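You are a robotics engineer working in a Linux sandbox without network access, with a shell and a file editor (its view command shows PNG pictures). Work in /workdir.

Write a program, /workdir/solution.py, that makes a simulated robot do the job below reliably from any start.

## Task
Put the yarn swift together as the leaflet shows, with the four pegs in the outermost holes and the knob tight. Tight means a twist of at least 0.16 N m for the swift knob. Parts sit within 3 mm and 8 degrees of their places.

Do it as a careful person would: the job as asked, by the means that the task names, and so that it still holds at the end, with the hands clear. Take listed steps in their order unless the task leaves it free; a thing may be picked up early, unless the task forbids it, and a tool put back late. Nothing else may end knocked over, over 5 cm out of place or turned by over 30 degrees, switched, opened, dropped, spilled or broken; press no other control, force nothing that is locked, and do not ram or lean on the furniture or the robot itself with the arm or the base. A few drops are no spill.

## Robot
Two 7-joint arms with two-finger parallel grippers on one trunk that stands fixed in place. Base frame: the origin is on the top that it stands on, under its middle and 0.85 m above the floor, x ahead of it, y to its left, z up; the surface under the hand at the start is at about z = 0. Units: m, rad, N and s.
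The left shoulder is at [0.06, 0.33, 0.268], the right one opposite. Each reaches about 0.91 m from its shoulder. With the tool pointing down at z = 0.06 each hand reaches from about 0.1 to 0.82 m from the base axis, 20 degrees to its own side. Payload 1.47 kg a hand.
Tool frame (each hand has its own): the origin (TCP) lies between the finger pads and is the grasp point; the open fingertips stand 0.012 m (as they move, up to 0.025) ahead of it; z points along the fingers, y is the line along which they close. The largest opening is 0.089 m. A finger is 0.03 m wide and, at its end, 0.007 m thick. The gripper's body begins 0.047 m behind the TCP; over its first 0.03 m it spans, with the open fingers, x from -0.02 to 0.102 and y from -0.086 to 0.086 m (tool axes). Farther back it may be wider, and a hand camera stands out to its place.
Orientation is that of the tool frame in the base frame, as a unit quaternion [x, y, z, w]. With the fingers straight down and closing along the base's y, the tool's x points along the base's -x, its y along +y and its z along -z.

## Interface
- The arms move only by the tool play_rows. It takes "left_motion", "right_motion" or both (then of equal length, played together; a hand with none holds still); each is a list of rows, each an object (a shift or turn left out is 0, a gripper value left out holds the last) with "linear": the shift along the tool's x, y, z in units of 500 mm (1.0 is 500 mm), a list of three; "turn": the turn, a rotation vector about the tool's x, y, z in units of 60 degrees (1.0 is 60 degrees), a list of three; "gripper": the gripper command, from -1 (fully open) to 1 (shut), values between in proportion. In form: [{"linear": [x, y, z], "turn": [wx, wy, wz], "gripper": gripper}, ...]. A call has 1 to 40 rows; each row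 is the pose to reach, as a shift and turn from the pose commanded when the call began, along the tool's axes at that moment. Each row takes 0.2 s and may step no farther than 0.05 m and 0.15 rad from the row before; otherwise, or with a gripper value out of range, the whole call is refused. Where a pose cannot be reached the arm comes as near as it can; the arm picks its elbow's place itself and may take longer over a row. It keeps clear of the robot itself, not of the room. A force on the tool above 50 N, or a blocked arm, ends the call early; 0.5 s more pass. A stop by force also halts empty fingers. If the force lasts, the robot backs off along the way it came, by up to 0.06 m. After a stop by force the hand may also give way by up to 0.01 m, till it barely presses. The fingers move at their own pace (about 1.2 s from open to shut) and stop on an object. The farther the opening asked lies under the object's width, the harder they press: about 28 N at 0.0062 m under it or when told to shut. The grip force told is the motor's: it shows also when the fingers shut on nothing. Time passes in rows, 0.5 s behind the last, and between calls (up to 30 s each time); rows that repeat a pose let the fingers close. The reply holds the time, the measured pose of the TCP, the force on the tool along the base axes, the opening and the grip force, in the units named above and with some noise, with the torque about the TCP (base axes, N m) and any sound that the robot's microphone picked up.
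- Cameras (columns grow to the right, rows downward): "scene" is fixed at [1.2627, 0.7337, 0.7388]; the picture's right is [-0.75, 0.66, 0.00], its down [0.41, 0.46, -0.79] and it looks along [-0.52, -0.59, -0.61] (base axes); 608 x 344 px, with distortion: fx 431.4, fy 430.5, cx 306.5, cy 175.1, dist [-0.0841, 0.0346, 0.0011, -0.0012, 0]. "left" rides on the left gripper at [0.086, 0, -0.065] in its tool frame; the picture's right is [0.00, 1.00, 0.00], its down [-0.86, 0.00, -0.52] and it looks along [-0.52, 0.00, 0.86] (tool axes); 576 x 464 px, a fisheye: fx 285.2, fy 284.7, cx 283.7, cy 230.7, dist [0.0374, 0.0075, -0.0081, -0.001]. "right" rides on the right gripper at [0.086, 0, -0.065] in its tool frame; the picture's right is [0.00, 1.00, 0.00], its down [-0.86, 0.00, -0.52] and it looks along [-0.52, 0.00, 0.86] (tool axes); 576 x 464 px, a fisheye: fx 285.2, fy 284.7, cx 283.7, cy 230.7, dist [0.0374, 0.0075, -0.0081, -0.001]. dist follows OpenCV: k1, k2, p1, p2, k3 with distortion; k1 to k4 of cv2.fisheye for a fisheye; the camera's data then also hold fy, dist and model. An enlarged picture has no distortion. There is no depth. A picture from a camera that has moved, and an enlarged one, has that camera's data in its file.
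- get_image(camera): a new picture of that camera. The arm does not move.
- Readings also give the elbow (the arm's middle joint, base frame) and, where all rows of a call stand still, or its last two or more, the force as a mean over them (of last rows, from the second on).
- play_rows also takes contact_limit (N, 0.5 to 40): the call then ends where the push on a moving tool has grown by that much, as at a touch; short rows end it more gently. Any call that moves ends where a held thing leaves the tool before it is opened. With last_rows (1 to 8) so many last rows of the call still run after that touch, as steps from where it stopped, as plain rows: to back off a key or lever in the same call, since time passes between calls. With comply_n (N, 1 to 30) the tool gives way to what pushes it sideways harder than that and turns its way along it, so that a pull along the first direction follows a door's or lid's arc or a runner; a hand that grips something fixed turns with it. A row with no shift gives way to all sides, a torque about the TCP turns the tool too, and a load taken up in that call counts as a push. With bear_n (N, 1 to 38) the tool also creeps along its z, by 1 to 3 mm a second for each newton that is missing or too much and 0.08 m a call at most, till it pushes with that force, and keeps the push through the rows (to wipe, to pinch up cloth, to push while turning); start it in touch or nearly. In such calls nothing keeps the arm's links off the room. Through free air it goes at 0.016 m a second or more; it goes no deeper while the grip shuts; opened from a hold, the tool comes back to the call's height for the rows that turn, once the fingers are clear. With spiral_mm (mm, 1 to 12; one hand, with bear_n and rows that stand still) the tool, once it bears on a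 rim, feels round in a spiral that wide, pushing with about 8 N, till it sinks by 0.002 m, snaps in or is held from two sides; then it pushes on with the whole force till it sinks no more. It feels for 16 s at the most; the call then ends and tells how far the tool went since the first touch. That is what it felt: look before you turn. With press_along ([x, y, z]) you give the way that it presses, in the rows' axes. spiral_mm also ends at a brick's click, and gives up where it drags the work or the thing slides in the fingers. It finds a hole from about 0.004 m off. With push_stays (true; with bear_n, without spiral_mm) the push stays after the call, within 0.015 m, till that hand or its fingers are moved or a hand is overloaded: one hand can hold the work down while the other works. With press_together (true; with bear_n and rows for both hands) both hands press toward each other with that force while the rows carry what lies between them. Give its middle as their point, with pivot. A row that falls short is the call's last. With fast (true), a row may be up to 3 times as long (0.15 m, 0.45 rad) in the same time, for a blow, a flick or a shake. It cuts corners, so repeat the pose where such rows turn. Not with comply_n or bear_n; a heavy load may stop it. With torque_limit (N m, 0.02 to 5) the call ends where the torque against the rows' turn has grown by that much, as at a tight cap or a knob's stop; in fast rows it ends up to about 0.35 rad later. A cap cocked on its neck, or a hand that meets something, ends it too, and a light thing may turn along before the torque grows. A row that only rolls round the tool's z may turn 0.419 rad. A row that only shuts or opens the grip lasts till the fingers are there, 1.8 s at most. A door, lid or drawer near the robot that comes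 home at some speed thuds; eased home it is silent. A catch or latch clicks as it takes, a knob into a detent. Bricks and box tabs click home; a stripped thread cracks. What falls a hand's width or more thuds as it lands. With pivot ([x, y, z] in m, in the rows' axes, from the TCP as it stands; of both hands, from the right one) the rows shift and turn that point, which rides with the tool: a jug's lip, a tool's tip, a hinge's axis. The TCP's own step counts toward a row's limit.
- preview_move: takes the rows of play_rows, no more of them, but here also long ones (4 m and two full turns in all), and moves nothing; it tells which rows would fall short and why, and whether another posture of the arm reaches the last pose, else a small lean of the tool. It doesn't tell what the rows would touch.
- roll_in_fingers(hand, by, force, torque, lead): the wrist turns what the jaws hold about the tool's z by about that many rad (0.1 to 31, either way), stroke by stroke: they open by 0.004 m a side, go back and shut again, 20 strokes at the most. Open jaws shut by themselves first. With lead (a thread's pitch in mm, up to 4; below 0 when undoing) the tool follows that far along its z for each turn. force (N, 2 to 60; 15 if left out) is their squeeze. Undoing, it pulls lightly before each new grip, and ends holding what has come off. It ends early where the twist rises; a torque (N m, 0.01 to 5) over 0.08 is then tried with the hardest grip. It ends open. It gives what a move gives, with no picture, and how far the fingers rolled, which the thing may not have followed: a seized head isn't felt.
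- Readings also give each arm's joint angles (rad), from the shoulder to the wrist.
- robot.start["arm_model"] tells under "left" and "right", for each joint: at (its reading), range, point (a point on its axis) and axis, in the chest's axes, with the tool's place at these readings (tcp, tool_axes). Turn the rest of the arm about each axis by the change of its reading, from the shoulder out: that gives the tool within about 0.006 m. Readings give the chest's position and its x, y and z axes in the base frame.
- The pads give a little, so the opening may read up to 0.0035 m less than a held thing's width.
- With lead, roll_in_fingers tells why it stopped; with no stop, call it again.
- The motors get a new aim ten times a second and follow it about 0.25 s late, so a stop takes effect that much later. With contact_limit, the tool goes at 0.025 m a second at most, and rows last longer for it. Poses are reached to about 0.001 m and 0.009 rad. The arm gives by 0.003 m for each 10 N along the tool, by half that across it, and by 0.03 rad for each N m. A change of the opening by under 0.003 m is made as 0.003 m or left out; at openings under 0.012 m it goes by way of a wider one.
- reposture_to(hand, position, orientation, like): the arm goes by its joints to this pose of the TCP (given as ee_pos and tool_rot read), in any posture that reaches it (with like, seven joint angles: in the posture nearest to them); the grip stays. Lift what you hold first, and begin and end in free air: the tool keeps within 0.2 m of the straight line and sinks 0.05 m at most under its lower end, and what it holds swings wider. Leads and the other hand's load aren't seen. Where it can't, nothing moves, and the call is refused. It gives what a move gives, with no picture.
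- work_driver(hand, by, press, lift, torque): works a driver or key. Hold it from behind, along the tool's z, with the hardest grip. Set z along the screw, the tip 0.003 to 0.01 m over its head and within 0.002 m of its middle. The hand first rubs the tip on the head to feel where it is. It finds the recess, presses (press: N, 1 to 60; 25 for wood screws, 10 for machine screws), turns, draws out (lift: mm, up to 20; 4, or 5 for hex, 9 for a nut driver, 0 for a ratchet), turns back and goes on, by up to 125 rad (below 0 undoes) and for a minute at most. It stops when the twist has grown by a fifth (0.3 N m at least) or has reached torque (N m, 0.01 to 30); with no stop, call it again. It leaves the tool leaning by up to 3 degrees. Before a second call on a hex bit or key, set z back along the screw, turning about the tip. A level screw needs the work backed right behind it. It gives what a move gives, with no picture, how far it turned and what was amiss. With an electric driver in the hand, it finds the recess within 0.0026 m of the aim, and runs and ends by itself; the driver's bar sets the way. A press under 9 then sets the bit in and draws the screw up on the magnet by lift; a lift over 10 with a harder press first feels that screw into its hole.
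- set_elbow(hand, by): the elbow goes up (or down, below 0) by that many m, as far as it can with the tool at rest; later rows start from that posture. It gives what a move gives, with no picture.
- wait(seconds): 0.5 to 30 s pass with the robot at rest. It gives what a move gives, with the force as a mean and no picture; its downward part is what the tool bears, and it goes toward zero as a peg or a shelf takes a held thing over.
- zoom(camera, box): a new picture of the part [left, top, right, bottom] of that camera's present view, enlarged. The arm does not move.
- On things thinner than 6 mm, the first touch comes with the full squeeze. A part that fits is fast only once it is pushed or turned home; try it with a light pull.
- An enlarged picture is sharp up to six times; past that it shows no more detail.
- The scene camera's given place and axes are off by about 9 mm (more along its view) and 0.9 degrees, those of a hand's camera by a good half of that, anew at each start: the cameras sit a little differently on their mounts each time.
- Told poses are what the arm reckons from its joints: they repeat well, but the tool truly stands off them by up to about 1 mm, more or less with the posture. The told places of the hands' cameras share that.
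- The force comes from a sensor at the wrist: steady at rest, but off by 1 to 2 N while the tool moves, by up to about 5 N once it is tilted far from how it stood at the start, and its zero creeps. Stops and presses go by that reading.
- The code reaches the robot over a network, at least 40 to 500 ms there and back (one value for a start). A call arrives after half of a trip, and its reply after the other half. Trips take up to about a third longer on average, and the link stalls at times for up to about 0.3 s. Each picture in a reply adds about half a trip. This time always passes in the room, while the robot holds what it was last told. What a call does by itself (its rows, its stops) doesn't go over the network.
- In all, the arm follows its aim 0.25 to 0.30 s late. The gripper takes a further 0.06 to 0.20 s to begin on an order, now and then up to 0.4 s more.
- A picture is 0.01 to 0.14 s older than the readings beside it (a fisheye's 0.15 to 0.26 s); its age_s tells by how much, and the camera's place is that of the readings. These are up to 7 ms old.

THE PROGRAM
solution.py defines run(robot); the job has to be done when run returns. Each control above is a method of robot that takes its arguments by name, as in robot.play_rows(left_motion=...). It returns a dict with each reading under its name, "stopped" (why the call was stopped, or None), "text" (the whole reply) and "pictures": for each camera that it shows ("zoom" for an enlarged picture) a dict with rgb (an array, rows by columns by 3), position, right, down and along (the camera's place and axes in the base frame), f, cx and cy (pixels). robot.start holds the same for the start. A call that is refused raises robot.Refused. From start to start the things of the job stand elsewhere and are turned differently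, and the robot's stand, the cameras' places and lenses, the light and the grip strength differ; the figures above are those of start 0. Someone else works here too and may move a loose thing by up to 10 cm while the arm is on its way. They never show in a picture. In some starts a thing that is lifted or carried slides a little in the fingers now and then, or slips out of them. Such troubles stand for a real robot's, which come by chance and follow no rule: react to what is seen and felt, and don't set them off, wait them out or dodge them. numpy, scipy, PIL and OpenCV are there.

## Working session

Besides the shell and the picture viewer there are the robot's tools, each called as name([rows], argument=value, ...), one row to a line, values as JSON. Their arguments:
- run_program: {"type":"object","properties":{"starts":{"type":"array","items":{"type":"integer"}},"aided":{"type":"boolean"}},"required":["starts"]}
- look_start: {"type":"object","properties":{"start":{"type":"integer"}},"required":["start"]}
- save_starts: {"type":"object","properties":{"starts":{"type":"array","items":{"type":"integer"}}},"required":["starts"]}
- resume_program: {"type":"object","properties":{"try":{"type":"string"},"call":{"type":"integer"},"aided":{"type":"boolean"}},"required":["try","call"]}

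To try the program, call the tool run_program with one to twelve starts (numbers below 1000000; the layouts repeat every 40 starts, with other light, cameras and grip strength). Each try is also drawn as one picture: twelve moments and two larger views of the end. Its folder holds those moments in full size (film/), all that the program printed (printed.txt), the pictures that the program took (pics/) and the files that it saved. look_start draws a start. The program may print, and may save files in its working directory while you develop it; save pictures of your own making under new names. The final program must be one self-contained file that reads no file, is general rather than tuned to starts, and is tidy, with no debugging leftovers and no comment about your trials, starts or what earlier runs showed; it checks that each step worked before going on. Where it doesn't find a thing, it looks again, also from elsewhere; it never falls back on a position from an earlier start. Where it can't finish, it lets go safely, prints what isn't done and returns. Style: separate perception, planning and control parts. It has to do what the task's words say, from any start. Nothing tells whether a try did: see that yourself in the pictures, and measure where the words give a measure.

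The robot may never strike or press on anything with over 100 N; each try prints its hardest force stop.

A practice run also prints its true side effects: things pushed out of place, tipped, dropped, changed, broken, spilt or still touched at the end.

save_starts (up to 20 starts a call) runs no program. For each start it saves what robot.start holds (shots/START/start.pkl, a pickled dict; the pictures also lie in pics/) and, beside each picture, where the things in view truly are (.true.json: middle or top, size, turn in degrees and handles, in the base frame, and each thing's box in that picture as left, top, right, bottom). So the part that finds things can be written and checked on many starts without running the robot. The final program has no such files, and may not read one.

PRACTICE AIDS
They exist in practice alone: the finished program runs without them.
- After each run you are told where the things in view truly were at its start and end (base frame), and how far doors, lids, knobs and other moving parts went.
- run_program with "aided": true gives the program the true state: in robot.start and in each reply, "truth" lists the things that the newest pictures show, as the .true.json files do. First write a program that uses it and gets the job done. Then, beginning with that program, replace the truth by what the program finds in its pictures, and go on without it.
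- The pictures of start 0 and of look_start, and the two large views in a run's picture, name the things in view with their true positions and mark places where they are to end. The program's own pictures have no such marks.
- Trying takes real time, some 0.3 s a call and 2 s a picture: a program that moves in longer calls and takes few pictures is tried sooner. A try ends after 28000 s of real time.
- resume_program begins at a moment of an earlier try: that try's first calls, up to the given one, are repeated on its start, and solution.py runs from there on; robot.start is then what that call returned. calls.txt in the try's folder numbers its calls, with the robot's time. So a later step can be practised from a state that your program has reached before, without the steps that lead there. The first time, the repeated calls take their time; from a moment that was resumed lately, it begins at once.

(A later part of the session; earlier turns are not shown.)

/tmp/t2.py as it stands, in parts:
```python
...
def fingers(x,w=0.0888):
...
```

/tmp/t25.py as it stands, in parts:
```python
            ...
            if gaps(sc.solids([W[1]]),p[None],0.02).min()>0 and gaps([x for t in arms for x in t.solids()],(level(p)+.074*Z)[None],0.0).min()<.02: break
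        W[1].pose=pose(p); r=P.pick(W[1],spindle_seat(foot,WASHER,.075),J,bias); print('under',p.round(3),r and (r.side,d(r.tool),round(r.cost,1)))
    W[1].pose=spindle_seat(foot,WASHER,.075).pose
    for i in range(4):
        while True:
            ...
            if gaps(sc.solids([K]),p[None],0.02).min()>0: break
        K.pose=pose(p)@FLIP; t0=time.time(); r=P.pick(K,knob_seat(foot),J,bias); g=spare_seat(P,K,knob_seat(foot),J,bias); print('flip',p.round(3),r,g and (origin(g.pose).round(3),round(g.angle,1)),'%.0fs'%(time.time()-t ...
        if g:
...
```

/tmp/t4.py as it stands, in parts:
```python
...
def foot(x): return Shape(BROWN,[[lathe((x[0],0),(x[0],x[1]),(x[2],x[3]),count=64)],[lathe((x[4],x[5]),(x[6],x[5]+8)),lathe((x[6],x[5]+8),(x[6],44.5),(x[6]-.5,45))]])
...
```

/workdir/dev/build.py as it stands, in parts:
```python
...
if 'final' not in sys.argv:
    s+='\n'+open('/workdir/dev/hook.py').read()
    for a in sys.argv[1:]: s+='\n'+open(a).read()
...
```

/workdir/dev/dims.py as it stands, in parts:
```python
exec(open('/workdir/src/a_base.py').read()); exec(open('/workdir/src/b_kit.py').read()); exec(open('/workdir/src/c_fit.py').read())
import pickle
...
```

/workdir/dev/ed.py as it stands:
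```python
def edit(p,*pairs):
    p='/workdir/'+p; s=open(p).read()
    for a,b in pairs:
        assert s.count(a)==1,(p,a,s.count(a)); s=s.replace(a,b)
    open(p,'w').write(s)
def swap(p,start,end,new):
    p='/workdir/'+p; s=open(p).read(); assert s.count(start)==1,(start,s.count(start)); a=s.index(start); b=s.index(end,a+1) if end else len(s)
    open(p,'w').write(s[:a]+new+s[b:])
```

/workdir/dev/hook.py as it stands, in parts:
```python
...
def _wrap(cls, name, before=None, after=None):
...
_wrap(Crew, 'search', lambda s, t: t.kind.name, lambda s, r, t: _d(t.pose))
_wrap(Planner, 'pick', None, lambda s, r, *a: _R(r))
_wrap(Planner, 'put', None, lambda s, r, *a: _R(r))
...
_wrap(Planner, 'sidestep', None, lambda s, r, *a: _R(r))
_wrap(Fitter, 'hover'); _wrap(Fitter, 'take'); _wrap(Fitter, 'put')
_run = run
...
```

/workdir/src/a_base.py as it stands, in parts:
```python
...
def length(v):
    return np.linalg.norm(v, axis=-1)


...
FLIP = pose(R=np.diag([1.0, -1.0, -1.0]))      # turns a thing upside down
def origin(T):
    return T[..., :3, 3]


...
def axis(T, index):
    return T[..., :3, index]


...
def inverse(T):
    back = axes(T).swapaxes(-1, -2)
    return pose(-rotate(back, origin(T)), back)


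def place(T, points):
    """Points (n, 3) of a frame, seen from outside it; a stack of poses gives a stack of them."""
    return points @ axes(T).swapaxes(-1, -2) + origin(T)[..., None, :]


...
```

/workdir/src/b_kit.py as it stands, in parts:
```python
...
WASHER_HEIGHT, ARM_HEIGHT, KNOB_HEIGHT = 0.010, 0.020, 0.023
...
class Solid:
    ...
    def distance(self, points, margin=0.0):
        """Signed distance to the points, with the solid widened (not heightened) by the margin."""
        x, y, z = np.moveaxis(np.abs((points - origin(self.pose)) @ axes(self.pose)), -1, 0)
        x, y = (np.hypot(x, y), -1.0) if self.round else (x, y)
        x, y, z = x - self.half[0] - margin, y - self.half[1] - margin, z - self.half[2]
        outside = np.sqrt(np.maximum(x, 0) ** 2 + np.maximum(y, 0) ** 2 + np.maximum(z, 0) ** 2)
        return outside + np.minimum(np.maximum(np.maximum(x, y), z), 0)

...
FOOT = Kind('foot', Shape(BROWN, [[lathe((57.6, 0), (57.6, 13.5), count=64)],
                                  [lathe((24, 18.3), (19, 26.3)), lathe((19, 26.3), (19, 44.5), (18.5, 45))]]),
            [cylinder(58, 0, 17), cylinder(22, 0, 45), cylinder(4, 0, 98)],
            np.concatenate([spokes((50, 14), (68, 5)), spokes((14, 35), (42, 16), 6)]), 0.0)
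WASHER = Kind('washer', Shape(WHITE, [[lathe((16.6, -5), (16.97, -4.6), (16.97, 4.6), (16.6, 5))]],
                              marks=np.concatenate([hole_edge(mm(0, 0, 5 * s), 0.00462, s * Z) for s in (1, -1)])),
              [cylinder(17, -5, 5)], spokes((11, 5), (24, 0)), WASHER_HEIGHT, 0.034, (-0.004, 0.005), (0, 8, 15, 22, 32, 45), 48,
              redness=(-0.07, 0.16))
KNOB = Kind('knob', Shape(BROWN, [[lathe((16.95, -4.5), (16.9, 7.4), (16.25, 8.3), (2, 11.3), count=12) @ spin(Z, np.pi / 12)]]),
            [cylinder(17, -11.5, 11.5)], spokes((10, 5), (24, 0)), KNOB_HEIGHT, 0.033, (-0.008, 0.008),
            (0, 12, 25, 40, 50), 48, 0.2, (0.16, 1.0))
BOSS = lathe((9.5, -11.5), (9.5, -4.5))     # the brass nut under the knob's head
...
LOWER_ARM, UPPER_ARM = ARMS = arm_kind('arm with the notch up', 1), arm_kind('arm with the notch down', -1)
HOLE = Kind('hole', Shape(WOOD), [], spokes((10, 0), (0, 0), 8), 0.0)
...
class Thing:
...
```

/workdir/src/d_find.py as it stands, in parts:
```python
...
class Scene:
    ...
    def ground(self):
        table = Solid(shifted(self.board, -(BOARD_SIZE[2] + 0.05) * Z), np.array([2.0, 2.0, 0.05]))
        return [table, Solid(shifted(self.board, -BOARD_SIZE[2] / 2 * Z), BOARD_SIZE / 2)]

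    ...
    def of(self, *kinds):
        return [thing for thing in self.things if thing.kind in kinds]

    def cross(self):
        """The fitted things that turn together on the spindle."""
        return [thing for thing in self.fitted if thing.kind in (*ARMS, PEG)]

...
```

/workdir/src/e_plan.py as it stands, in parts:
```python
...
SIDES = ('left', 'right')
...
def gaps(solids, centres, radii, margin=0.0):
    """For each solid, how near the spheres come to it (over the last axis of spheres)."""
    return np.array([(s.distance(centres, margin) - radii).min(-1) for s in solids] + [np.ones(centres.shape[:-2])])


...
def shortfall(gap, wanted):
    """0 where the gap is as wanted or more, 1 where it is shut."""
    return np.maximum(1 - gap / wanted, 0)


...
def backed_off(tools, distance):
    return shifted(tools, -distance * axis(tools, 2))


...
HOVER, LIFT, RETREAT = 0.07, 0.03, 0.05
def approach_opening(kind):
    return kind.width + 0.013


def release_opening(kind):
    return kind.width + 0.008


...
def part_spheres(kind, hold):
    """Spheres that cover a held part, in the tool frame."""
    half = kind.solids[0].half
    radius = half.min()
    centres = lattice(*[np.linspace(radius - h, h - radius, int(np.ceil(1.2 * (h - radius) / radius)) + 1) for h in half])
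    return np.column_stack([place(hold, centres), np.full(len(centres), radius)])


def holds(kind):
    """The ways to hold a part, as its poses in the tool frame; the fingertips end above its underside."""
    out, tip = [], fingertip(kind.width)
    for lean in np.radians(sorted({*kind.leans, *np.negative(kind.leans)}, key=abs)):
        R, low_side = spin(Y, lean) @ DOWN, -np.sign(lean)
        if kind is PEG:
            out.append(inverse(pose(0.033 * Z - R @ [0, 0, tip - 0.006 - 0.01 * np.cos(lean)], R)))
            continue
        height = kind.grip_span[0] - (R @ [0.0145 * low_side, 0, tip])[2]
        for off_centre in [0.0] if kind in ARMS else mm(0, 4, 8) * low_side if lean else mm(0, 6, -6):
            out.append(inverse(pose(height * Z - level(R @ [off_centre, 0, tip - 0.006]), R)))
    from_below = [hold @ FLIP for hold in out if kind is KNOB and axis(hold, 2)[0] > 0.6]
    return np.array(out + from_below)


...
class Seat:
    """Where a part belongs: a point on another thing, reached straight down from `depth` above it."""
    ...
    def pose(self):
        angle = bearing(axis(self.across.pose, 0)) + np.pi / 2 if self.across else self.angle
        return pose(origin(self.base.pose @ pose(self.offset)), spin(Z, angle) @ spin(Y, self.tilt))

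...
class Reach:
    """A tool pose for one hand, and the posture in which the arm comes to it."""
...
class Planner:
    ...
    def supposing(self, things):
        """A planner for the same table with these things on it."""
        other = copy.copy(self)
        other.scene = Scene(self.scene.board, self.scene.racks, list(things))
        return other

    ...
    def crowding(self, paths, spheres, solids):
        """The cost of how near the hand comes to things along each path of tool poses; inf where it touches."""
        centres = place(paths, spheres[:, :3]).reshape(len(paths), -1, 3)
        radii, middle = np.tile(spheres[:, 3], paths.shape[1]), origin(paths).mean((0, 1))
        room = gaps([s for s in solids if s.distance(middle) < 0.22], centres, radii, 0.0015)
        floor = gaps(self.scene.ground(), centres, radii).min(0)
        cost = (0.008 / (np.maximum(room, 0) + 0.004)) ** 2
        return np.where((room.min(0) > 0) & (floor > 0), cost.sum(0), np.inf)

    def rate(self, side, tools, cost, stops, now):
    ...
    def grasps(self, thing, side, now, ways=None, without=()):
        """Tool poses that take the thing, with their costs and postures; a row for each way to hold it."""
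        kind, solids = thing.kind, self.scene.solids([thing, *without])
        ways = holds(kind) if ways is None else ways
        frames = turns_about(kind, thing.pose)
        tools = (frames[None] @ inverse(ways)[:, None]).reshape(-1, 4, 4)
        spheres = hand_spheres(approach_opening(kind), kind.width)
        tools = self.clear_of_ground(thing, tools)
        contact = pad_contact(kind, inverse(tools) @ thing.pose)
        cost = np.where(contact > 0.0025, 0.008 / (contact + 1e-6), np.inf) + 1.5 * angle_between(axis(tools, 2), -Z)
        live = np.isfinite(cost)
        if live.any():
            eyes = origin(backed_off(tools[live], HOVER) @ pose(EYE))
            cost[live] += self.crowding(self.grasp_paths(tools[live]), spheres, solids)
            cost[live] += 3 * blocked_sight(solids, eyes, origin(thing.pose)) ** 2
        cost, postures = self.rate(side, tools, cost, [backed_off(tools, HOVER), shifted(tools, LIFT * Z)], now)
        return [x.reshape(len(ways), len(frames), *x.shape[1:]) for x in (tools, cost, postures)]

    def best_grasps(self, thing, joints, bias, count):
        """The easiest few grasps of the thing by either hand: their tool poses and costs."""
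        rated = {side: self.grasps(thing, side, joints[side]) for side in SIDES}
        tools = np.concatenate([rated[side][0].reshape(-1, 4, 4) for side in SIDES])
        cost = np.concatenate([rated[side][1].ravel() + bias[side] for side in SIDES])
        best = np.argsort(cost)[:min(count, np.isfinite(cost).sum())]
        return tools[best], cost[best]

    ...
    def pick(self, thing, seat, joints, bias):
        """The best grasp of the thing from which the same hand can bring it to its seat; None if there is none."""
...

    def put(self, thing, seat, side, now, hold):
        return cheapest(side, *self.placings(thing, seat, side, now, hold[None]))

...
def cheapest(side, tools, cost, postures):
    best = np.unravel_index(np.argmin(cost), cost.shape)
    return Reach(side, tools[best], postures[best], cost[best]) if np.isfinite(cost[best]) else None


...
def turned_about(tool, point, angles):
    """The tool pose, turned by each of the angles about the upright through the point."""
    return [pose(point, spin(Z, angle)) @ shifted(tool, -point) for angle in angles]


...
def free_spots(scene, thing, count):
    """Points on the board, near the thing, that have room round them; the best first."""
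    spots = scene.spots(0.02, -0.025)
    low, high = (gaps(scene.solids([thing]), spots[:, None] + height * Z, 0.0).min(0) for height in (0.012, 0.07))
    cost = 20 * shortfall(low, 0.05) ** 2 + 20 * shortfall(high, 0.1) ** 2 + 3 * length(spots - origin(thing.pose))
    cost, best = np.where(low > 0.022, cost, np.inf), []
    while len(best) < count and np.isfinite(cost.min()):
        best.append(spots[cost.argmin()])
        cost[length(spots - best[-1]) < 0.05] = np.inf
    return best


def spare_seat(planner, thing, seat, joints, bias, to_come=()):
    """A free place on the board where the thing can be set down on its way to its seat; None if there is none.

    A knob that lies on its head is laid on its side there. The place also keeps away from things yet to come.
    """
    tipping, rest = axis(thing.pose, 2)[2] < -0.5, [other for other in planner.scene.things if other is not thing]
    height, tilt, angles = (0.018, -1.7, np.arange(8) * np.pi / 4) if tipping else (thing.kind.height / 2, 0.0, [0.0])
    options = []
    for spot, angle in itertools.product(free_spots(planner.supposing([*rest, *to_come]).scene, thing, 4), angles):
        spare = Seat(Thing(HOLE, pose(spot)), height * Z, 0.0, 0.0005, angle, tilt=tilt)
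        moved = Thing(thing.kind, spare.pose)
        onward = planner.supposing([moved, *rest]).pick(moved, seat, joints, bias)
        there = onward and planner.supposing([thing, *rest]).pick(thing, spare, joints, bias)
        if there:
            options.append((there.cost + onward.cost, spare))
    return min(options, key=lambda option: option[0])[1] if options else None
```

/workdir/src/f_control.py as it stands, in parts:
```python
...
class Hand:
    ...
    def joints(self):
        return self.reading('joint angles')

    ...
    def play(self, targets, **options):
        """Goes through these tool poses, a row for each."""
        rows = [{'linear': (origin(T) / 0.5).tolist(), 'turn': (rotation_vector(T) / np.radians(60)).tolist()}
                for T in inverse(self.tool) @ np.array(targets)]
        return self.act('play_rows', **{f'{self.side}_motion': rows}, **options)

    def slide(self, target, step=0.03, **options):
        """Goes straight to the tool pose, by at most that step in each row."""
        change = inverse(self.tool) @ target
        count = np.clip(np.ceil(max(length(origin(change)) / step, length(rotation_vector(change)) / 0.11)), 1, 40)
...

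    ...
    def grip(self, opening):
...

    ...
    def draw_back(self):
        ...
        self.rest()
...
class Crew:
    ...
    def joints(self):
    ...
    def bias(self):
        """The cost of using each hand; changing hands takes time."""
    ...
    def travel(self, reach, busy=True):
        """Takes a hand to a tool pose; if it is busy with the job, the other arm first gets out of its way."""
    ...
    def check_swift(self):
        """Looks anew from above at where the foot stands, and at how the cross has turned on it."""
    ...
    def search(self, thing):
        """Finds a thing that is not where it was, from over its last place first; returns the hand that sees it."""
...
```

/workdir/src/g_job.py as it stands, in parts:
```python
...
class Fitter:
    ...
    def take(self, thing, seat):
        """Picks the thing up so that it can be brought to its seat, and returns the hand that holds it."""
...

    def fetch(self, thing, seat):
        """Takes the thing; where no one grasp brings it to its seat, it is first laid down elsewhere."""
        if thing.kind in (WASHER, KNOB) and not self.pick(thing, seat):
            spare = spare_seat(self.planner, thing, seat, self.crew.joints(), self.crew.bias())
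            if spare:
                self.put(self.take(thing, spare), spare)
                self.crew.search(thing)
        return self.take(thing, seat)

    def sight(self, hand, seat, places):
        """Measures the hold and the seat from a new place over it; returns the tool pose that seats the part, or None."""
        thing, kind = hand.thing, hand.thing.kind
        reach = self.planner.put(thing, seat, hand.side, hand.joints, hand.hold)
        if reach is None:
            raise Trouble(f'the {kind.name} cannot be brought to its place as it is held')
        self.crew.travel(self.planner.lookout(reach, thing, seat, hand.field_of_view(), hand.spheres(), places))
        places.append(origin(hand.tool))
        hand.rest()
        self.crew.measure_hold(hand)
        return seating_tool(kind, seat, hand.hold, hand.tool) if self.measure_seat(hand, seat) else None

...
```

```bash
cd /workdir && cat > /tmp/e33.py <<'E'
exec(open('/workdir/dev/ed.py').read())
edit('src/b_kit.py',("(0, 12, 25, 40, 50), 48, 0.2","(0, 12, 25, 40, 50, 70, 90), 48, 0.2"))
edit('src/e_plan.py',
("[hold @ FLIP for hold in out if kind is KNOB and axis(hold, 2)[0] > 0.6]","[hold @ FLIP for hold in out if kind is KNOB and axis(hold, 2)[2] < -0.6]"),
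('''        """The cost of how near the hand comes to things along each path of tool poses; inf where it touches."""
        centres = place(paths, spheres[:, :3]).reshape(len(paths), -1, 3)
        radii, middle = np.tile(spheres[:, 3], paths.shape[1]), origin(paths).mean((0, 1))
        room = gaps([s for s in solids if s.distance(middle) < 0.22], centres, radii, 0.0015)
        floor = gaps(self.scene.ground(), centres, radii).min(0)
        cost = (0.008 / (np.maximum(room, 0) + 0.004)) ** 2
        return np.where((room.min(0) > 0) & (floor > 0), cost.sum(0), np.inf)
''','''        """The cost of how near the hand comes to things along each path of tool poses; inf where it touches."""
        cost, middle = np.full(len(paths), np.inf), origin(paths).mean((0, 1))
        live = gaps(self.scene.ground(), place(paths[:, 0], spheres[:, :3]), spheres[:, 3]).min(0) > 0
        centres = place(paths[live], spheres[:, :3])
        room = gaps([s for s in solids if s.distance(middle) < 0.22], centres, spheres[:, 3], 0.0015).min(-1)
        cost[live] = np.where(room > 0, (0.008 / (np.abs(room) + 0.004)) ** 2, np.inf).sum(0)
        return cost
'''),
("        live = np.isfinite(cost)\n        if live.any():","        live = np.isfinite(cost) & (axis(tools, 2)[:, 2] < -0.3)\n        cost[~live] = np.inf\n        if live.any():"),
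("cost = 20 * shortfall(low, 0.05) ** 2 + 20 * shortfall(high, 0.1) ** 2 + 3 * length","cost = 20 * shortfall(low, 0.06) ** 2 + 20 * shortfall(high, 0.14) ** 2 + 3 * length"),
("cost[length(spots - best[-1]) < 0.05] = np.inf","cost[length(spots - best[-1]) < 0.1] = np.inf"))
swap('src/e_plan.py','def spare_seat(',None,'''def spare_seat(planner, thing, seat, joints, bias, to_come=()):
    """A free place on the board where the thing can be set down on its way to its seat; None if there is none.

    A knob that lies on its head is laid on its side there if it can be. The place keeps away from things to come.
    """
    others = [other for other in planner.scene.things if other is not thing]
    rests, options = [(thing.kind.height / 2, 0.0, 0.0)], []
    if thing.kind is KNOB and axis(thing.pose, 2)[2] < -0.5:
        rests = [(KNOB_HEIGHT / 2, np.pi, 0.0)] + [(0.018, -1.7, angle) for angle in np.arange(8) * np.pi / 4]
    for spot in free_spots(planner.supposing([*others, *to_come]).scene, thing, 3):
        for height, tilt, angle in rests:
            spare = Seat(Thing(HOLE, pose(spot)), height * Z, 0.0, 0.0005, angle, tilt=tilt)
            moved, there = Thing(thing.kind, spare.pose), planner.pick(thing, spare, joints, bias)
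            if there:
                onward = planner.supposing([moved, *others]).pick(moved, seat, joints, bias)
                options.append((there.cost + (onward.cost if onward else 100), spare))
    return min(options, key=lambda option: option[0])[1] if options else None


def freeing_turn(planner, thing, seat, joints, bias):
    """The least turn of the cross that lets a hand get at the thing; None if there is none."""
    cross, (foot,) = planner.scene.cross(), planner.scene.of(FOOT)
    others = [other for other in planner.scene.things if other not in cross]
    solids = planner.scene.solids([*planner.scene.fitted, foot]) + planner.trunk
    for angle in np.radians([12, -12, 22, -22, 32, -32, 45, -45]) if cross else ():
        sweep = [turned_about(part.pose, origin(foot.pose), np.linspace(0, angle, 9)) for part in cross]
        spheres = np.concatenate([part_spheres(part.kind, T) for part, poses in zip(cross, sweep) for T in poses[1:]])
        turned = planner.supposing(others + [Thing(part.kind, poses[-1]) for part, poses in zip(cross, sweep)])
        if gaps(solids, spheres[:, :3], spheres[:, 3]).min() > 0.012 and turned.pick(thing, seat, joints, bias):
            return angle
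    return None
''')
edit('src/e_plan.py',('''    def put(self, thing, seat, side, now, hold):''','''    def turning_grasp(self, angle, joints, bias):
        """A tool pose astride an arm of the cross, from which the hand can lead it round by the angle."""
        arms, options = [part for part in self.scene.cross() if part.kind in ARMS], []
        for arm, end, side in itertools.product(arms, (0.11, -0.11), SIDES):
            pieces = turned_about(arm.pose @ pose(end * X), origin(arm.pose), [0, angle / 2, angle])
            (tools, cost, postures), *later = (self.grasps(Thing(arm.kind, T), side, joints[side], None, arms) for T in pieces)
            cost = cost + bias[side] + sum(np.where(np.abs(q - postures).max(-1) < 1.2, c, np.inf) for _, c, q in later)
            options.append(cheapest(side, tools, cost, postures))
        return min(filter(None, options), key=lambda reach: reach.cost, default=None)

    def put(self, thing, seat, side, now, hold):'''))
swap('src/g_job.py','    def fetch(','    def sight(','''    def turn_cross(self, angle):
        """Leads the cross round on the spindle between loose fingers."""
        self.crew.check_swift()
        reach = self.planner.turning_grasp(angle, self.crew.joints(), self.crew.bias())
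        hand = self.crew.travel(reach and Reach(reach.side, backed_off(reach.tool, HOVER), reach.posture))
        hand.grip(approach_opening(LOWER_ARM) + 0.008)
        if not hand.slide(reach.tool, 0.002, contact_limit=4):
            hand.grip(release_opening(LOWER_ARM))
            arc = turned_about(hand.tool, origin(self.scene.of(FOOT)[0].pose), np.linspace(0, angle, 31)[1:])
            hand.play(arc, contact_limit=6)
            for part in self.scene.cross():
                part.pose = hand.tool @ inverse(reach.tool) @ part.pose
        hand.draw_back()
        self.crew.check_swift()

    def fetch(self, thing, seat):
        """Takes the thing; where no one grasp brings it to its seat, it is first laid elsewhere or uncovered."""
        for _ in range(3):
            if self.pick(thing, seat):
                break
            problem = self.planner, thing, seat, self.crew.joints(), self.crew.bias()
            if spare := thing.kind in (WASHER, KNOB) and spare_seat(*problem):
                self.put(self.take(thing, spare), spare)
                self.crew.search(thing)
            elif angle := freeing_turn(*problem):
                self.turn_cross(angle)
            else:
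                break
        return self.take(thing, seat)

''')
E
python3 /tmp/e33.py; sed -i "s/print('under',p.round(3),r and (r.side,d(r.tool),round(r.cost,1)))/t0=time.time(); sc.fitted=[*arms,W[0]]; an=freeing_turn(P,W[1],spindle_seat(foot,WASHER,.075),J,bias); tg=an and P.turning_grasp(an,J,bias); print('under',p.round(3),r and (r.side,d(r.tool),round(r.cost,1)),an,tg and (tg.side,round(tg.cost)),'%.0fs'%(time.time()-t0))/; s/range(8)/range(5)/; s/range(4)/range(3)/; s/round(g.angle,1))/round(g.angle,1),g.tilt)/; s/^        if g:/        if g and g.tilt<0:/" /tmp/t25.py; python3 /tmp/t25.py
```

```text
under [0.8  0.12 0.01] None -0.3839724354387525 ('left', 7) 4s
under [0.76 0.16 0.01] None -0.20943951023931956 ('left', 6) 3s
under [0.49 0.27 0.01] None 0.20943951023931956 ('left', 6) 2s
under [0.57 0.07 0.01] None 0.20943951023931956 ('left', 6) 3s
under [0.5  0.23 0.01] None -0.20943951023931956 ('left', 6) 3s
flip [0.68 0.1  0.01] None (array([0.35, 0.34, 0.03]), np.float64(3.9), -1.7) 53s
     right yaw  -90 lean  40 yaw   53 lean -42 13.8 left yaw -129 lean -27 yaw  120 lean  70 6.6
flip [0.53 0.3  0.02] None (array([0.35, 0.34, 0.03]), np.float64(4.7), -1.7) 68s
     left yaw   60 lean  40 yaw   90 lean -43 7.6 left yaw   90 lean  27 yaw  -68 lean -70 7.5
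flip [0.75 0.08 0.01] None (array([0.35, 0.34, 0.03]), np.float64(4.7), -1.7) 70s
     left yaw -150 lean  40 yaw   90 lean -43 9.1 left yaw   90 lean  27 yaw  -68 lean -70 7.5
under [ 0.23 -0.19  0.01] None 0.20943951023931956 ('left', 7) 3s
under [ 0.46 -0.26  0.01] None -0.3839724354387525 ('left', 7) 2s
under [ 0.19 -0.19  0.01] None 0.20943951023931956 ('left', 7) 5s
under [ 0.36 -0.12  0.01] None 0.20943951023931956 ('left', 7) 6s
under [ 0.32 -0.34  0.01] None -0.3839724354387525 ('left', 7) 9s
flip [ 0.33 -0.14  0.01] None None 30s
flip [ 0.42 -0.23  0.01] None None 39s
flip [ 0.48 -0.27  0.01] None None 25s
```

```bash
cd /workdir && cat > /tmp/e34.py <<'E'
exec(open('/workdir/dev/ed.py').read())
edit('src/e_plan.py',
('''        if gaps(solids, spheres[:, :3], spheres[:, 3]).min() > 0.012 and turned.pick(thing, seat, joints, bias):
            return angle
''','''        if gaps(solids, spheres[:, :3], spheres[:, 3]).min() < 0.012:
            continue
        if len(turned.best_grasps(thing, joints, bias, 1)[1]) if thing.kind is KNOB else turned.pick(thing, seat, joints, bias):
            return angle
'''))
edit('dev/hook.py',("_wrap(Fitter, 'hover');","_wrap(Fitter, 'is_held_sideways', None, lambda s, r, h: r); _wrap(Fitter, 'turn_cross', lambda s, a: a); _wrap(Planner, 'lookout', None, lambda s, r, reach, *a: r and (origin(r.tool) - origin(reach.tool)) * 1000)\n_wrap(Fitter, 'hover');"),
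("_wrap(Planner, 'pick', None,","_wrap(Fitter, 'pick', None,"))
E
python3 /tmp/e34.py; python3 dev/build.py; python3 -c "import ast;ast.parse(open('solution.py').read())"; python3 --version; nproc; cp -r src /tmp/src_v2; cat dev/build.py
```

```text
2207 lines
Python 3.13.15
2
import glob,sys
s=''.join(open(f).read() for f in sorted(glob.glob('/workdir/src/*.py')))
if 'final' not in sys.argv:
    s+='\n'+open('/workdir/dev/hook.py').read()
    for a in sys.argv[1:]: s+='\n'+open(a).read()
open('/workdir/solution.py','w').write(s); compile(s,'solution.py','exec'); print(len(s.split('\n')),'lines')
```

run_program(starts=[42,44,48,65,43,46,52,56,41,45,47,49], aided=true)

```text
start 42: the program ran to its end; ended at 1101 s after 712 calls; force stops 0; side effects: none; picture: runs/019_start42/film.png
truly, at the start (base frame, m): swift arm middle [0.75, 0.282, 0.019], turned 180.0 degrees; swift arm middle [0.55, 0.34, 0.019], turned -180.0 degrees; nylon washer middle [0.745, 0.157, 0.014], turned 180.0 degrees; nylon washer middle [0.395, 0.114, 0.013], turned -2.0 degrees; swift peg middle [0.875, 0.187, 0.071], turned 180.0 degrees; swift peg middle [0.805, 0.187, 0.071], turned 180.0 degrees; swift peg middle [0.495, 0.187, 0.071], turned 180.0 degrees; swift peg middle [0.425, 0.187, 0.071], turned 180.0 degrees; swift knob middle [0.542, 0.227, 0.021], turned -116.0 degrees; eyelet press lever middle [0.17, 0.055, 0.299], turned to -0.0 degrees (shut 0.0, open 50.0); label printer print button middle [0.345, -0.19, 0.07], slid to -0.0 (shut 0.0, open 0.002); label printer power switch middle [0.44, -0.19, 0.073], turned to -7.0 degrees (shut -7.0, open 7.0); label printer lid middle [0.39, -0.266, 0.095], turned to -0.0 degrees (shut 0.0,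 open 100.0); label printer middle [0.39, -0.205, 0.034], turned -180.0 degrees; eyelet press ram middle [0.17, 0.03, 0.109], slid to -0.0 (shut 0.0, open 0.022); parcel scale tare button middle [0.555, -0.164, 0.019], slid to -0.0 (shut 0.0, open 0.002)
truly, at the end (base frame, m): swift arm middle [0.79, 0.336, 0.03], turned -164.0 degrees; swift arm middle [0.791, 0.335, 0.031], turned -73.0 degrees; nylon washer middle [0.723, 0.259, 0.059], turned -114.0 degrees; nylon washer middle [0.395, 0.112, 0.012], turned -3.0 degrees; swift peg middle [0.878, 0.188, 0.071], turned 180.0 degrees; swift peg middle [0.849, 0.292, 0.018], turned 89.0 degrees; swift peg middle [0.498, 0.187, 0.071], turned -180.0 degrees; swift peg middle [0.428, 0.187, 0.071], turned -180.0 degrees; swift knob middle [0.544, 0.227, 0.021], turned -116.0 degrees; label printer lid middle [0.39, -0.266, 0.095], turned to -0.0 degrees (shut 0.0, open 100.0); label printer plug middle [0.23, -0.399, 0.12], turned -180.0 degrees; label printer power switch middle [0.44, -0.19, 0.073], turned to -7.0 degrees (shut -7.0, open 7.0); label printer print button middle [0.345, -0.19, 0.07], slid to -0.0 (shut 0.0, open 0.002); label printer middle [0.39, -0.205, 0.034], turned -180.0 degrees; label printer cord middle [0.286, -0.369, 0.022]; eyelet press lever middle [0.17, 0.055, 0.299], turned to -0.0 degrees (shut 0.0, open 50.0)
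truly, parts that move: eyelet press lever turns from 0 (shut) to 50 (open) degrees: -0 at the start, -0 to -0 on the way, -0 at the end; label printer print button slides from 0 (shut) to 2 (open) mm: -0 at the start, -0 to -0 on the way, -0 at the end; label printer power switch turns from -7 (shut) to 7 (open) degrees: -7 at the start, -7 to -7 on the way, -7 at the end; label printer lid turns from 0 (shut) to 100 (open) degrees: -0 at the start, -0 to -0 on the way, -0 at the end; eyelet press ram slides from 0 (shut) to 22 (open) mm: -0 at the start, -0 to -0 on the way, -0 at the end; parcel scale tare button slides from 0 (shut) to 2 (open) mm: -0 at the start, -0 to -0 on the way, -0 at the end; work table second drawer slides from 0 (shut) to 296 (open) mm: 0 at the start, 0 to 0 on the way, 0 at the end; work table third drawer slides from 0 (shut) to 296 (open) mm: 0 at the start, 0 to 0 on the way, 0 at the end
Trying again: the arm with the notch down did not go in.
Trying again: the arm with the notch down did not go in.
Trying again: the part slipped out of the fingers.
Trying again: the washer did not go in.
Trying again: the washer did not go in.
Stopped, since the foot was lost. Not done: upper washer, knob, peg, peg, peg, peg.

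start 44: the program ran to its end; ended at 662 s after 369 calls; force stops 0; side effects: none; picture: runs/019_start44/film.png
truly, at the start (base frame, m): swift arm middle [0.19, -0.235, 0.019], turned -45.0 degrees; swift arm middle [0.29, -0.417, 0.019], turned -45.0 degrees; nylon washer middle [0.281, -0.15, 0.014], turned -45.0 degrees; nylon washer middle [0.177, -0.423, 0.005], turned -126.0 degrees; swift peg middle [0.168, -0.079, 0.071], turned -45.0 degrees; swift peg middle [0.218, -0.129, 0.071], turned -45.0 degrees; swift peg middle [0.437, -0.348, 0.071], turned -45.0 degrees; swift peg middle [0.486, -0.397, 0.071], turned -45.0 degrees; swift knob middle [0.381, -0.329, 0.021], turned -56.0 degrees; parcel scale tare button middle [0.643, -0.057, 0.019], slid to -0.0 (shut 0.0, open 0.002); parcel scale middle [0.665, 0.042, 0.009], turned -45.0 degrees; yarn swift leaflet middle [0.45, 0.253, 0.133], turned -45.0 degrees; swift foot middle [0.327, -0.238, 0.058], turned -45.0 degrees; label printer power switch middle [0.742, -0.12, 0.073], turned to -7.0 degrees (shut -7.0, open 7.0); swift kit board middle [0.288, -0.277, 0.016], turned -45.0 degrees; eyelet press lever middle [0.76, -0.485, 0.299], turned to -0.0 degrees (shut 0.0, open 50.0)
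truly, at the end (base frame, m): swift arm middle [0.328, -0.239, 0.074], turned -7.0 degrees; swift arm middle [0.328, -0.239, 0.074], turned 83.0 degrees; nylon washer middle [0.327, -0.238, 0.059], turned -24.0 degrees; nylon washer middle [0.328, -0.239, 0.089], turned -40.0 degrees; swift peg middle [0.168, -0.079, 0.071], turned -45.0 degrees; swift peg middle [0.218, -0.129, 0.071], turned -45.0 degrees; swift peg middle [0.437, -0.348, 0.071], turned -45.0 degrees; swift peg middle [0.486, -0.397, 0.071], turned -45.0 degrees; swift knob middle [0.381, -0.329, 0.021], turned -56.0 degrees; yarn swift leaflet middle [0.45, 0.253, 0.133], turned -45.0 degrees; knitting machine needle ring middle [0.115, 0.555, 0.181], turned to -0.0 degrees (shut 0.0, open 360.0); swift kit board middle [0.288, -0.277, 0.016], turned -45.0 degrees; knitting machine middle [0.143, 0.519, 0.128], turned -45.0 degrees; swift foot middle [0.327, -0.238, 0.058], turned -45.0 degrees; work table second drawer middle [0.127, -0.233, -0.146], slid to 0.0 (shut 0.0, open 0.296)
truly, parts that move: parcel scale tare button slides from 0 (shut) to 2 (open) mm: -0 at the start, -0 to -0 on the way, -0 at the end; label printer power switch turns from -7 (shut) to 7 (open) degrees: -7 at the start, -7 to -7 on the way, -7 at the end; eyelet press lever turns from 0 (shut) to 50 (open) degrees: -0 at the start, -0 to -0 on the way, -0 at the end; label printer lid turns from 0 (shut) to 100 (open) degrees: -0 at the start, -0 to -0 on the way, -0 at the end; work table second drawer slides from 0 (shut) to 296 (open) mm: 0 at the start, 0 to 0 on the way, 0 at the end; knitting machine needle ring turns from 0 (shut) to 360 (open) degrees: -0 at the start, -0 to -0 on the way, -0 at the end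; work table third drawer slides from 0 (shut) to 296 (open) mm: 0 at the start, 0 to 0 on the way, 0 at the end; eyelet press ram slides from 0 (shut) to 22 (open) mm: -0 at the start, -0 to -0 on the way, -0 at the end
Trying again: reposture_to was refused: it found no way there; nothing moved.
Trying again: reposture_to was refused: it found no way there; nothing moved.
Trying again: reposture_to was refused: it found no way there; nothing moved.
Trying again: reposture_to was refused: it found no way there; nothing moved.
Trying again: reposture_to was refused: it found no way there; nothing moved.
Trying again: reposture_to was refused: it found no way there; nothing moved.
Trying again: reposture_to was refused: it found no way there; nothing moved.
Trying again: no hand can get at the knob.
Stopped, since the knob was lost. Not done: knob, peg, peg, peg, peg.

start 48: the program ran to its end; ended at 836 s after 392 calls; force stops 0; side effects: none; picture: runs/019_start48/film.png
truly, at the start (base frame, m): swift arm middle [0.75, 0.282, 0.019], turned 180.0 degrees; swift arm middle [0.55, 0.34, 0.019], turned 180.0 degrees; nylon washer middle [0.741, 0.213, 0.014], turned 76.0 degrees; nylon washer middle [0.512, 0.13, 0.014], turned -146.0 degrees; swift peg middle [0.875, 0.187, 0.071], turned 180.0 degrees; swift peg middle [0.805, 0.187, 0.071], turned 180.0 degrees; swift peg middle [0.495, 0.187, 0.071], turned 180.0 degrees; swift peg middle [0.425, 0.187, 0.071], turned 180.0 degrees; swift knob middle [0.417, 0.107, 0.016], turned 40.0 degrees; eyelet press lever middle [0.17, 0.055, 0.299], turned to -0.0 degrees (shut 0.0, open 50.0); label printer power switch middle [0.44, -0.19, 0.073], turned to -7.0 degrees (shut -7.0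, open 7.0); label printer print button middle [0.345, -0.19, 0.07], slid to -0.0 (shut 0.0, open 0.002); eyelet press ram middle [0.17, 0.03, 0.109], slid to -0.0 (shut 0.0, open 0.022); label printer lid middle [0.39, -0.266, 0.095], turned to -0.0 degrees (shut 0.0, open 100.0); label printer middle [0.39, -0.205, 0.034], turned -180.0 degrees; parcel scale tare button middle [0.555, -0.164, 0.019], slid to -0.0 (shut 0.0, open 0.002)
truly, at the end (base frame, m): swift arm middle [0.65, 0.187, 0.074], turned 157.0 degrees; swift arm middle [0.65, 0.187, 0.074], turned -113.0 degrees; nylon washer middle [0.65, 0.188, 0.059], turned 91.0 degrees; nylon washer middle [0.65, 0.187, 0.089], turned -146.0 degrees; swift peg middle [0.817, 0.117, 0.123], turned 162.0 degrees; swift peg middle [0.573, 0.429, 0.009], turned 65.0 degrees; swift peg middle [0.495, 0.187, 0.071], turned -180.0 degrees; swift peg middle [0.425, 0.187, 0.071], turned -180.0 degrees; swift knob middle [0.65, 0.187, 0.106], turned 85.0 degrees; eyelet press lever middle [0.17, 0.055, 0.299], turned to -0.0 degrees (shut 0.0, open 50.0); eyelet press ram middle [0.17, 0.03, 0.109], slid to -0.0 (shut 0.0, open 0.022); label printer lid middle [0.39, -0.266, 0.095], turned to -0.0 degrees (shut 0.0, open 100.0); label printer plug middle [0.23, -0.399, 0.12], turned -180.0 degrees; label printer power switch middle [0.44, -0.19, 0.073], turned to -7.0 degrees (shut -7.0, open 7.0); label printer print button middle [0.345, -0.19, 0.07], slid to -0.0 (shut 0.0, open 0.002); label printer middle [0.39, -0.205, 0.034], turned -180.0 degrees
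truly, parts that move: eyelet press lever turns from 0 (shut) to 50 (open) degrees: -0 at the start, -0 to -0 on the way, -0 at the end; label printer power switch turns from -7 (shut) to 7 (open) degrees: -7 at the start, -7 to -7 on the way, -7 at the end; label printer print button slides from 0 (shut) to 2 (open) mm: -0 at the start, -0 to -0 on the way, -0 at the end; eyelet press ram slides from 0 (shut) to 22 (open) mm: -0 at the start, -0 to -0 on the way, -0 at the end; label printer lid turns from 0 (shut) to 100 (open) degrees: -0 at the start, -0 to -0 on the way, -0 at the end; parcel scale tare button slides from 0 (shut) to 2 (open) mm: -0 at the start, -0 to -0 on the way, -0 at the end
Stopped, since the peg was lost. Not done: peg, peg, peg.

start 65: the program ran to its end; ended at 670 s after 345 calls; force stops 0; side effects: none; picture: runs/019_start65/film.png
truly, at the start (base frame, m): swift arm middle [0.75, 0.282, 0.019], turned 180.0 degrees; swift arm middle [0.55, 0.34, 0.019], turned 180.0 degrees; nylon washer middle [0.744, 0.19, 0.014], turned -89.0 degrees; nylon washer middle [0.557, 0.217, 0.014], turned -1.0 degrees; swift peg middle [0.875, 0.187, 0.071], turned 180.0 degrees; swift peg middle [0.805, 0.187, 0.071], turned 180.0 degrees; swift peg middle [0.495, 0.187, 0.071], turned 180.0 degrees; swift peg middle [0.425, 0.187, 0.071], turned 180.0 degrees; swift knob middle [0.359, 0.108, 0.016], turned 105.0 degrees; label printer power switch middle [0.44, -0.19, 0.073], turned to -7.0 degrees (shut -7.0, open 7.0); label printer print button middle [0.345, -0.19, 0.07], slid to -0.0 (shut 0.0, open 0.002); label printer lid middle [0.39, -0.266, 0.095], turned to -0.0 degrees (shut 0.0, open 100.0); parcel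 scale tare button middle [0.555, -0.164, 0.019], slid to -0.0 (shut 0.0, open 0.002); label printer middle [0.39, -0.205, 0.034], turned -180.0 degrees; eyelet press lever middle [0.17, 0.055, 0.299], turned to -0.0 degrees (shut 0.0, open 50.0); eyelet press ram middle [0.17, 0.03, 0.109], slid to -0.0 (shut 0.0, open 0.022)
truly, at the end (base frame, m): swift arm middle [0.65, 0.188, 0.074], turned -151.0 degrees; swift arm middle [0.65, 0.188, 0.074], turned 119.0 degrees; nylon washer middle [0.65, 0.187, 0.059], turned -75.0 degrees; nylon washer middle [0.649, 0.187, 0.089], turned 42.0 degrees; swift peg middle [0.807, 0.276, 0.124], turned 173.0 degrees; swift peg middle [0.737, 0.03, 0.123], turned 120.0 degrees; swift peg middle [0.562, 0.345, 0.123], turned -150.0 degrees; swift peg middle [0.492, 0.1, 0.124], turned 136.0 degrees; swift knob middle [0.65, 0.187, 0.106], turned -180.0 degrees; label printer lid middle [0.39, -0.266, 0.095], turned to -0.0 degrees (shut 0.0, open 100.0); swift foot middle [0.65, 0.187, 0.058], turned 180.0 degrees; label printer plug middle [0.23, -0.399, 0.12], turned -180.0 degrees; swift kit board middle [0.65, 0.242, 0.016], turned 180.0 degrees; eyelet press lever middle [0.17, 0.055, 0.299], turned to -0.0 degrees (shut 0.0, open 50.0); label printer power switch middle [0.44, -0.19, 0.073], turned to -7.0 degrees (shut -7.0, open 7.0); label printer print button middle [0.345, -0.19, 0.07], slid to -0.0 (shut 0.0, open 0.002)
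truly, parts that move: label printer power switch turns from -7 (shut) to 7 (open) degrees: -7 at the start, -7 to -7 on the way, -7 at the end; label printer print button slides from 0 (shut) to 2 (open) mm: -0 at the start, -0 to -0 on the way, -0 at the end; label printer lid turns from 0 (shut) to 100 (open) degrees: -0 at the start, -0 to -0 on the way, -0 at the end; parcel scale tare button slides from 0 (shut) to 2 (open) mm: -0 at the start, -0 to -0 on the way, -0 at the end; eyelet press lever turns from 0 (shut) to 50 (open) degrees: -0 at the start, -0 to -0 on the way, -0 at the end; eyelet press ram slides from 0 (shut) to 22 (open) mm: -0 at the start, -0 to -0 on the way, -0 at the end

start 43: the program ran to its end; ended at 713 s after 377 calls; force stops 0; side effects: none; picture: runs/019_start43/film.png
truly, at the start (base frame, m): swift arm middle [0.19, -0.235, 0.019], turned -45.0 degrees; swift arm middle [0.29, -0.417, 0.019], turned -45.0 degrees; nylon washer middle [0.267, -0.147, 0.014], turned -28.0 degrees; nylon washer middle [0.581, -0.388, 0.013], turned 35.0 degrees; swift peg middle [0.168, -0.079, 0.071], turned -45.0 degrees; swift peg middle [0.218, -0.129, 0.071], turned -45.0 degrees; swift peg middle [0.437, -0.348, 0.071], turned -45.0 degrees; swift peg middle [0.486, -0.397, 0.071], turned -45.0 degrees; swift knob middle [0.47, -0.286, 0.021], turned -83.0 degrees; parcel scale tare button middle [0.643, -0.057, 0.019], slid to -0.0 (shut 0.0, open 0.002); swift foot middle [0.327, -0.238, 0.058], turned -45.0 degrees; parcel scale middle [0.665, 0.042, 0.009], turned -45.0 degrees; label printer power switch middle [0.742, -0.12, 0.073], turned to -7.0 degrees (shut -7.0, open 7.0); swift kit board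 middle [0.288, -0.277, 0.016], turned -45.0 degrees; eyelet press lever middle [0.76, -0.485, 0.299], turned to -0.0 degrees (shut 0.0, open 50.0); yarn swift leaflet middle [0.453, 0.269, 0.133], turned -46.0 degrees
truly, at the end (base frame, m): swift arm middle [0.327, -0.239, 0.074], turned -69.0 degrees; swift arm middle [0.328, -0.239, 0.074], turned 21.0 degrees; nylon washer middle [0.328, -0.239, 0.059], turned 10.0 degrees; nylon washer middle [0.327, -0.239, 0.089], turned 102.0 degrees; swift peg middle [0.261, -0.072, 0.123], turned -76.0 degrees; swift peg middle [0.16, -0.304, 0.123], turned -165.0 degrees; swift peg middle [0.393, -0.407, 0.124], turned -27.0 degrees; swift peg middle [0.495, -0.173, 0.123], turned -30.0 degrees; swift knob middle [0.327, -0.239, 0.106], turned -57.0 degrees; swift kit board middle [0.289, -0.277, 0.016], turned -45.0 degrees; swift foot middle [0.327, -0.239, 0.058], turned -45.0 degrees; yarn swift leaflet middle [0.453, 0.269, 0.133], turned -46.0 degrees; knitting machine needle ring middle [0.121, 0.574, 0.181], turned to -0.0 degrees (shut 0.0, open 360.0); knitting machine middle [0.148, 0.537, 0.128], turned -46.0 degrees
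truly, parts that move: parcel scale tare button slides from 0 (shut) to 2 (open) mm: -0 at the start, -0 to -0 on the way, -0 at the end; label printer power switch turns from -7 (shut) to 7 (open) degrees: -7 at the start, -7 to -7 on the way, -7 at the end; eyelet press lever turns from 0 (shut) to 50 (open) degrees: -0 at the start, -0 to -0 on the way, -0 at the end; knitting machine needle ring turns from 0 (shut) to 360 (open) degrees: -0 at the start, -0 to -0 on the way, -0 at the end; eyelet press ram slides from 0 (shut) to 22 (open) mm: -0 at the start, -0 to -0 on the way, -0 at the end; label printer print button slides from 0 (shut) to 2 (open) mm: -0 at the start, -0 to -0 on the way, -0 at the end
Trying again: the hand did not get there: None.

start 46: the program ran to its end; ended at 774 s after 359 calls; force stops 0; side effects: none; picture: runs/019_start46/film.png
truly, at the start (base frame, m): swift arm middle [0.19, -0.235, 0.019], turned -45.0 degrees; swift arm middle [0.29, -0.417, 0.019], turned -45.0 degrees; nylon washer middle [0.281, -0.15, 0.014], turned -45.0 degrees; nylon washer middle [0.461, -0.286, 0.014], turned 121.0 degrees; swift peg middle [0.168, -0.079, 0.071], turned -45.0 degrees; swift peg middle [0.218, -0.129, 0.071], turned -45.0 degrees; swift peg middle [0.437, -0.348, 0.071], turned -45.0 degrees; swift peg middle [0.486, -0.397, 0.071], turned -45.0 degrees; swift knob middle [0.419, -0.462, 0.021], turned 102.0 degrees; swift foot middle [0.327, -0.238, 0.058], turned -45.0 degrees; swift kit board middle [0.288, -0.277, 0.016], turned -45.0 degrees; yarn swift leaflet middle [0.442, 0.256, 0.133], turned -47.0 degrees; eyelet press lever middle [0.76, -0.485, 0.299], turned to -0.0 degrees (shut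 0.0, open 50.0); parcel scale tare button middle [0.643, -0.057, 0.019], slid to -0.0 (shut 0.0, open 0.002); parcel scale middle [0.665, 0.042, 0.009], turned -45.0 degrees; label printer power switch middle [0.742, -0.12, 0.073], turned to -7.0 degrees (shut -7.0, open 7.0)
truly, at the end (base frame, m): swift arm middle [0.328, -0.239, 0.074], turned -68.0 degrees; swift arm middle [0.328, -0.239, 0.074], turned 23.0 degrees; nylon washer middle [0.328, -0.238, 0.059], turned -9.0 degrees; nylon washer middle [0.328, -0.238, 0.089], turned 136.0 degrees; swift peg middle [0.26, -0.073, 0.124], turned -76.0 degrees; swift peg middle [0.162, -0.308, 0.123], turned -176.0 degrees; swift peg middle [0.396, -0.406, 0.123], turned -29.0 degrees; swift peg middle [0.494, -0.17, 0.123], turned -75.0 degrees; swift knob middle [0.328, -0.239, 0.106], turned -176.0 degrees; swift kit board middle [0.289, -0.277, 0.016], turned -45.0 degrees; swift foot middle [0.328, -0.239, 0.058], turned -45.0 degrees; yarn swift leaflet middle [0.442, 0.256, 0.133], turned -47.0 degrees; knitting machine needle ring middle [0.117, 0.567, 0.181], turned to -0.0 degrees (shut 0.0, open 360.0); work table second drawer middle [0.127, -0.233, -0.146], slid to 0.0 (shut 0.0, open 0.296); knitting machine middle [0.143, 0.53, 0.128], turned -47.0 degrees
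truly, parts that move: eyelet press lever turns from 0 (shut) to 50 (open) degrees: -0 at the start, -0 to -0 on the way, -0 at the end; parcel scale tare button slides from 0 (shut) to 2 (open) mm: -0 at the start, -0 to -0 on the way, -0 at the end; label printer power switch turns from -7 (shut) to 7 (open) degrees: -7 at the start, -7 to -7 on the way, -7 at the end; work table second drawer slides from 0 (shut) to 296 (open) mm: 0 at the start, 0 to 0 on the way, 0 at the end; work table third drawer slides from 0 (shut) to 296 (open) mm: 0 at the start, 0 to 0 on the way, 0 at the end; knitting machine needle ring turns from 0 (shut) to 360 (open) degrees: -0 at the start, -0 to -0 on the way, -0 at the end; eyelet press ram slides from 0 (shut) to 22 (open) mm: -0 at the start, -0 to -0 on the way, -0 at the end; label printer print button slides from 0 (shut) to 2 (open) mm: -0 at the start, -0 to -0 on the way, -0 at the end
Trying again: the part slipped out of the fingers.
Trying again: the hand did not get there: None.
Trying again: the hand did not get there: None.

start 52: the program ran to its end; ended at 683 s after 334 calls; force stops 0; side effects: none; picture: runs/019_start52/film.png
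truly, at the start (base frame, m): swift arm middle [0.19, -0.235, 0.019], turned -45.0 degrees; swift arm middle [0.29, -0.417, 0.019], turned -45.0 degrees; nylon washer middle [0.214, -0.187, 0.014], turned -125.0 degrees; nylon washer middle [0.486, -0.481, 0.014], turned 33.0 degrees; swift peg middle [0.168, -0.079, 0.071], turned -45.0 degrees; swift peg middle [0.218, -0.129, 0.071], turned -45.0 degrees; swift peg middle [0.437, -0.348, 0.071], turned -45.0 degrees; swift peg middle [0.486, -0.397, 0.071], turned -45.0 degrees; swift knob middle [0.29, -0.535, 0.012], turned -151.0 degrees; parcel scale tare button middle [0.643, -0.057, 0.019], slid to -0.0 (shut 0.0, open 0.002); eyelet press lever middle [0.76, -0.485, 0.299], turned to -0.0 degrees (shut 0.0, open 50.0); yarn swift leaflet middle [0.443, 0.27, 0.133], turned -45.0 degrees; parcel scale middle [0.665, 0.042, 0.009], turned -45.0 degrees; label printer power switch middle [0.742, -0.12, 0.073], turned to -7.0 degrees (shut -7.0, open 7.0); swift foot middle [0.327, -0.238, 0.058], turned -45.0 degrees; swift kit board middle [0.288, -0.277, 0.016], turned -45.0 degrees
truly, at the end (base frame, m): swift arm middle [0.328, -0.239, 0.074], turned -24.0 degrees; swift arm middle [0.327, -0.239, 0.074], turned 67.0 degrees; nylon washer middle [0.328, -0.239, 0.059], turned -139.0 degrees; nylon washer middle [0.327, -0.238, 0.089], turned 145.0 degrees; swift peg middle [0.256, -0.404, 0.123], turned -150.0 degrees; swift peg middle [0.163, -0.167, 0.123], turned 2.0 degrees; swift peg middle [0.399, -0.074, 0.123], turned -41.0 degrees; swift peg middle [0.493, -0.311, 0.124], turned -63.0 degrees; swift knob middle [0.327, -0.238, 0.106], turned -120.0 degrees; swift foot middle [0.327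, -0.238, 0.058], turned -45.0 degrees; yarn swift leaflet middle [0.443, 0.27, 0.133], turned -45.0 degrees; swift kit board middle [0.289, -0.277, 0.016], turned -45.0 degrees; work table second drawer middle [0.127, -0.233, -0.146], slid to 0.0 (shut 0.0, open 0.296); knitting machine middle [0.136, 0.535, 0.128], turned -45.0 degrees
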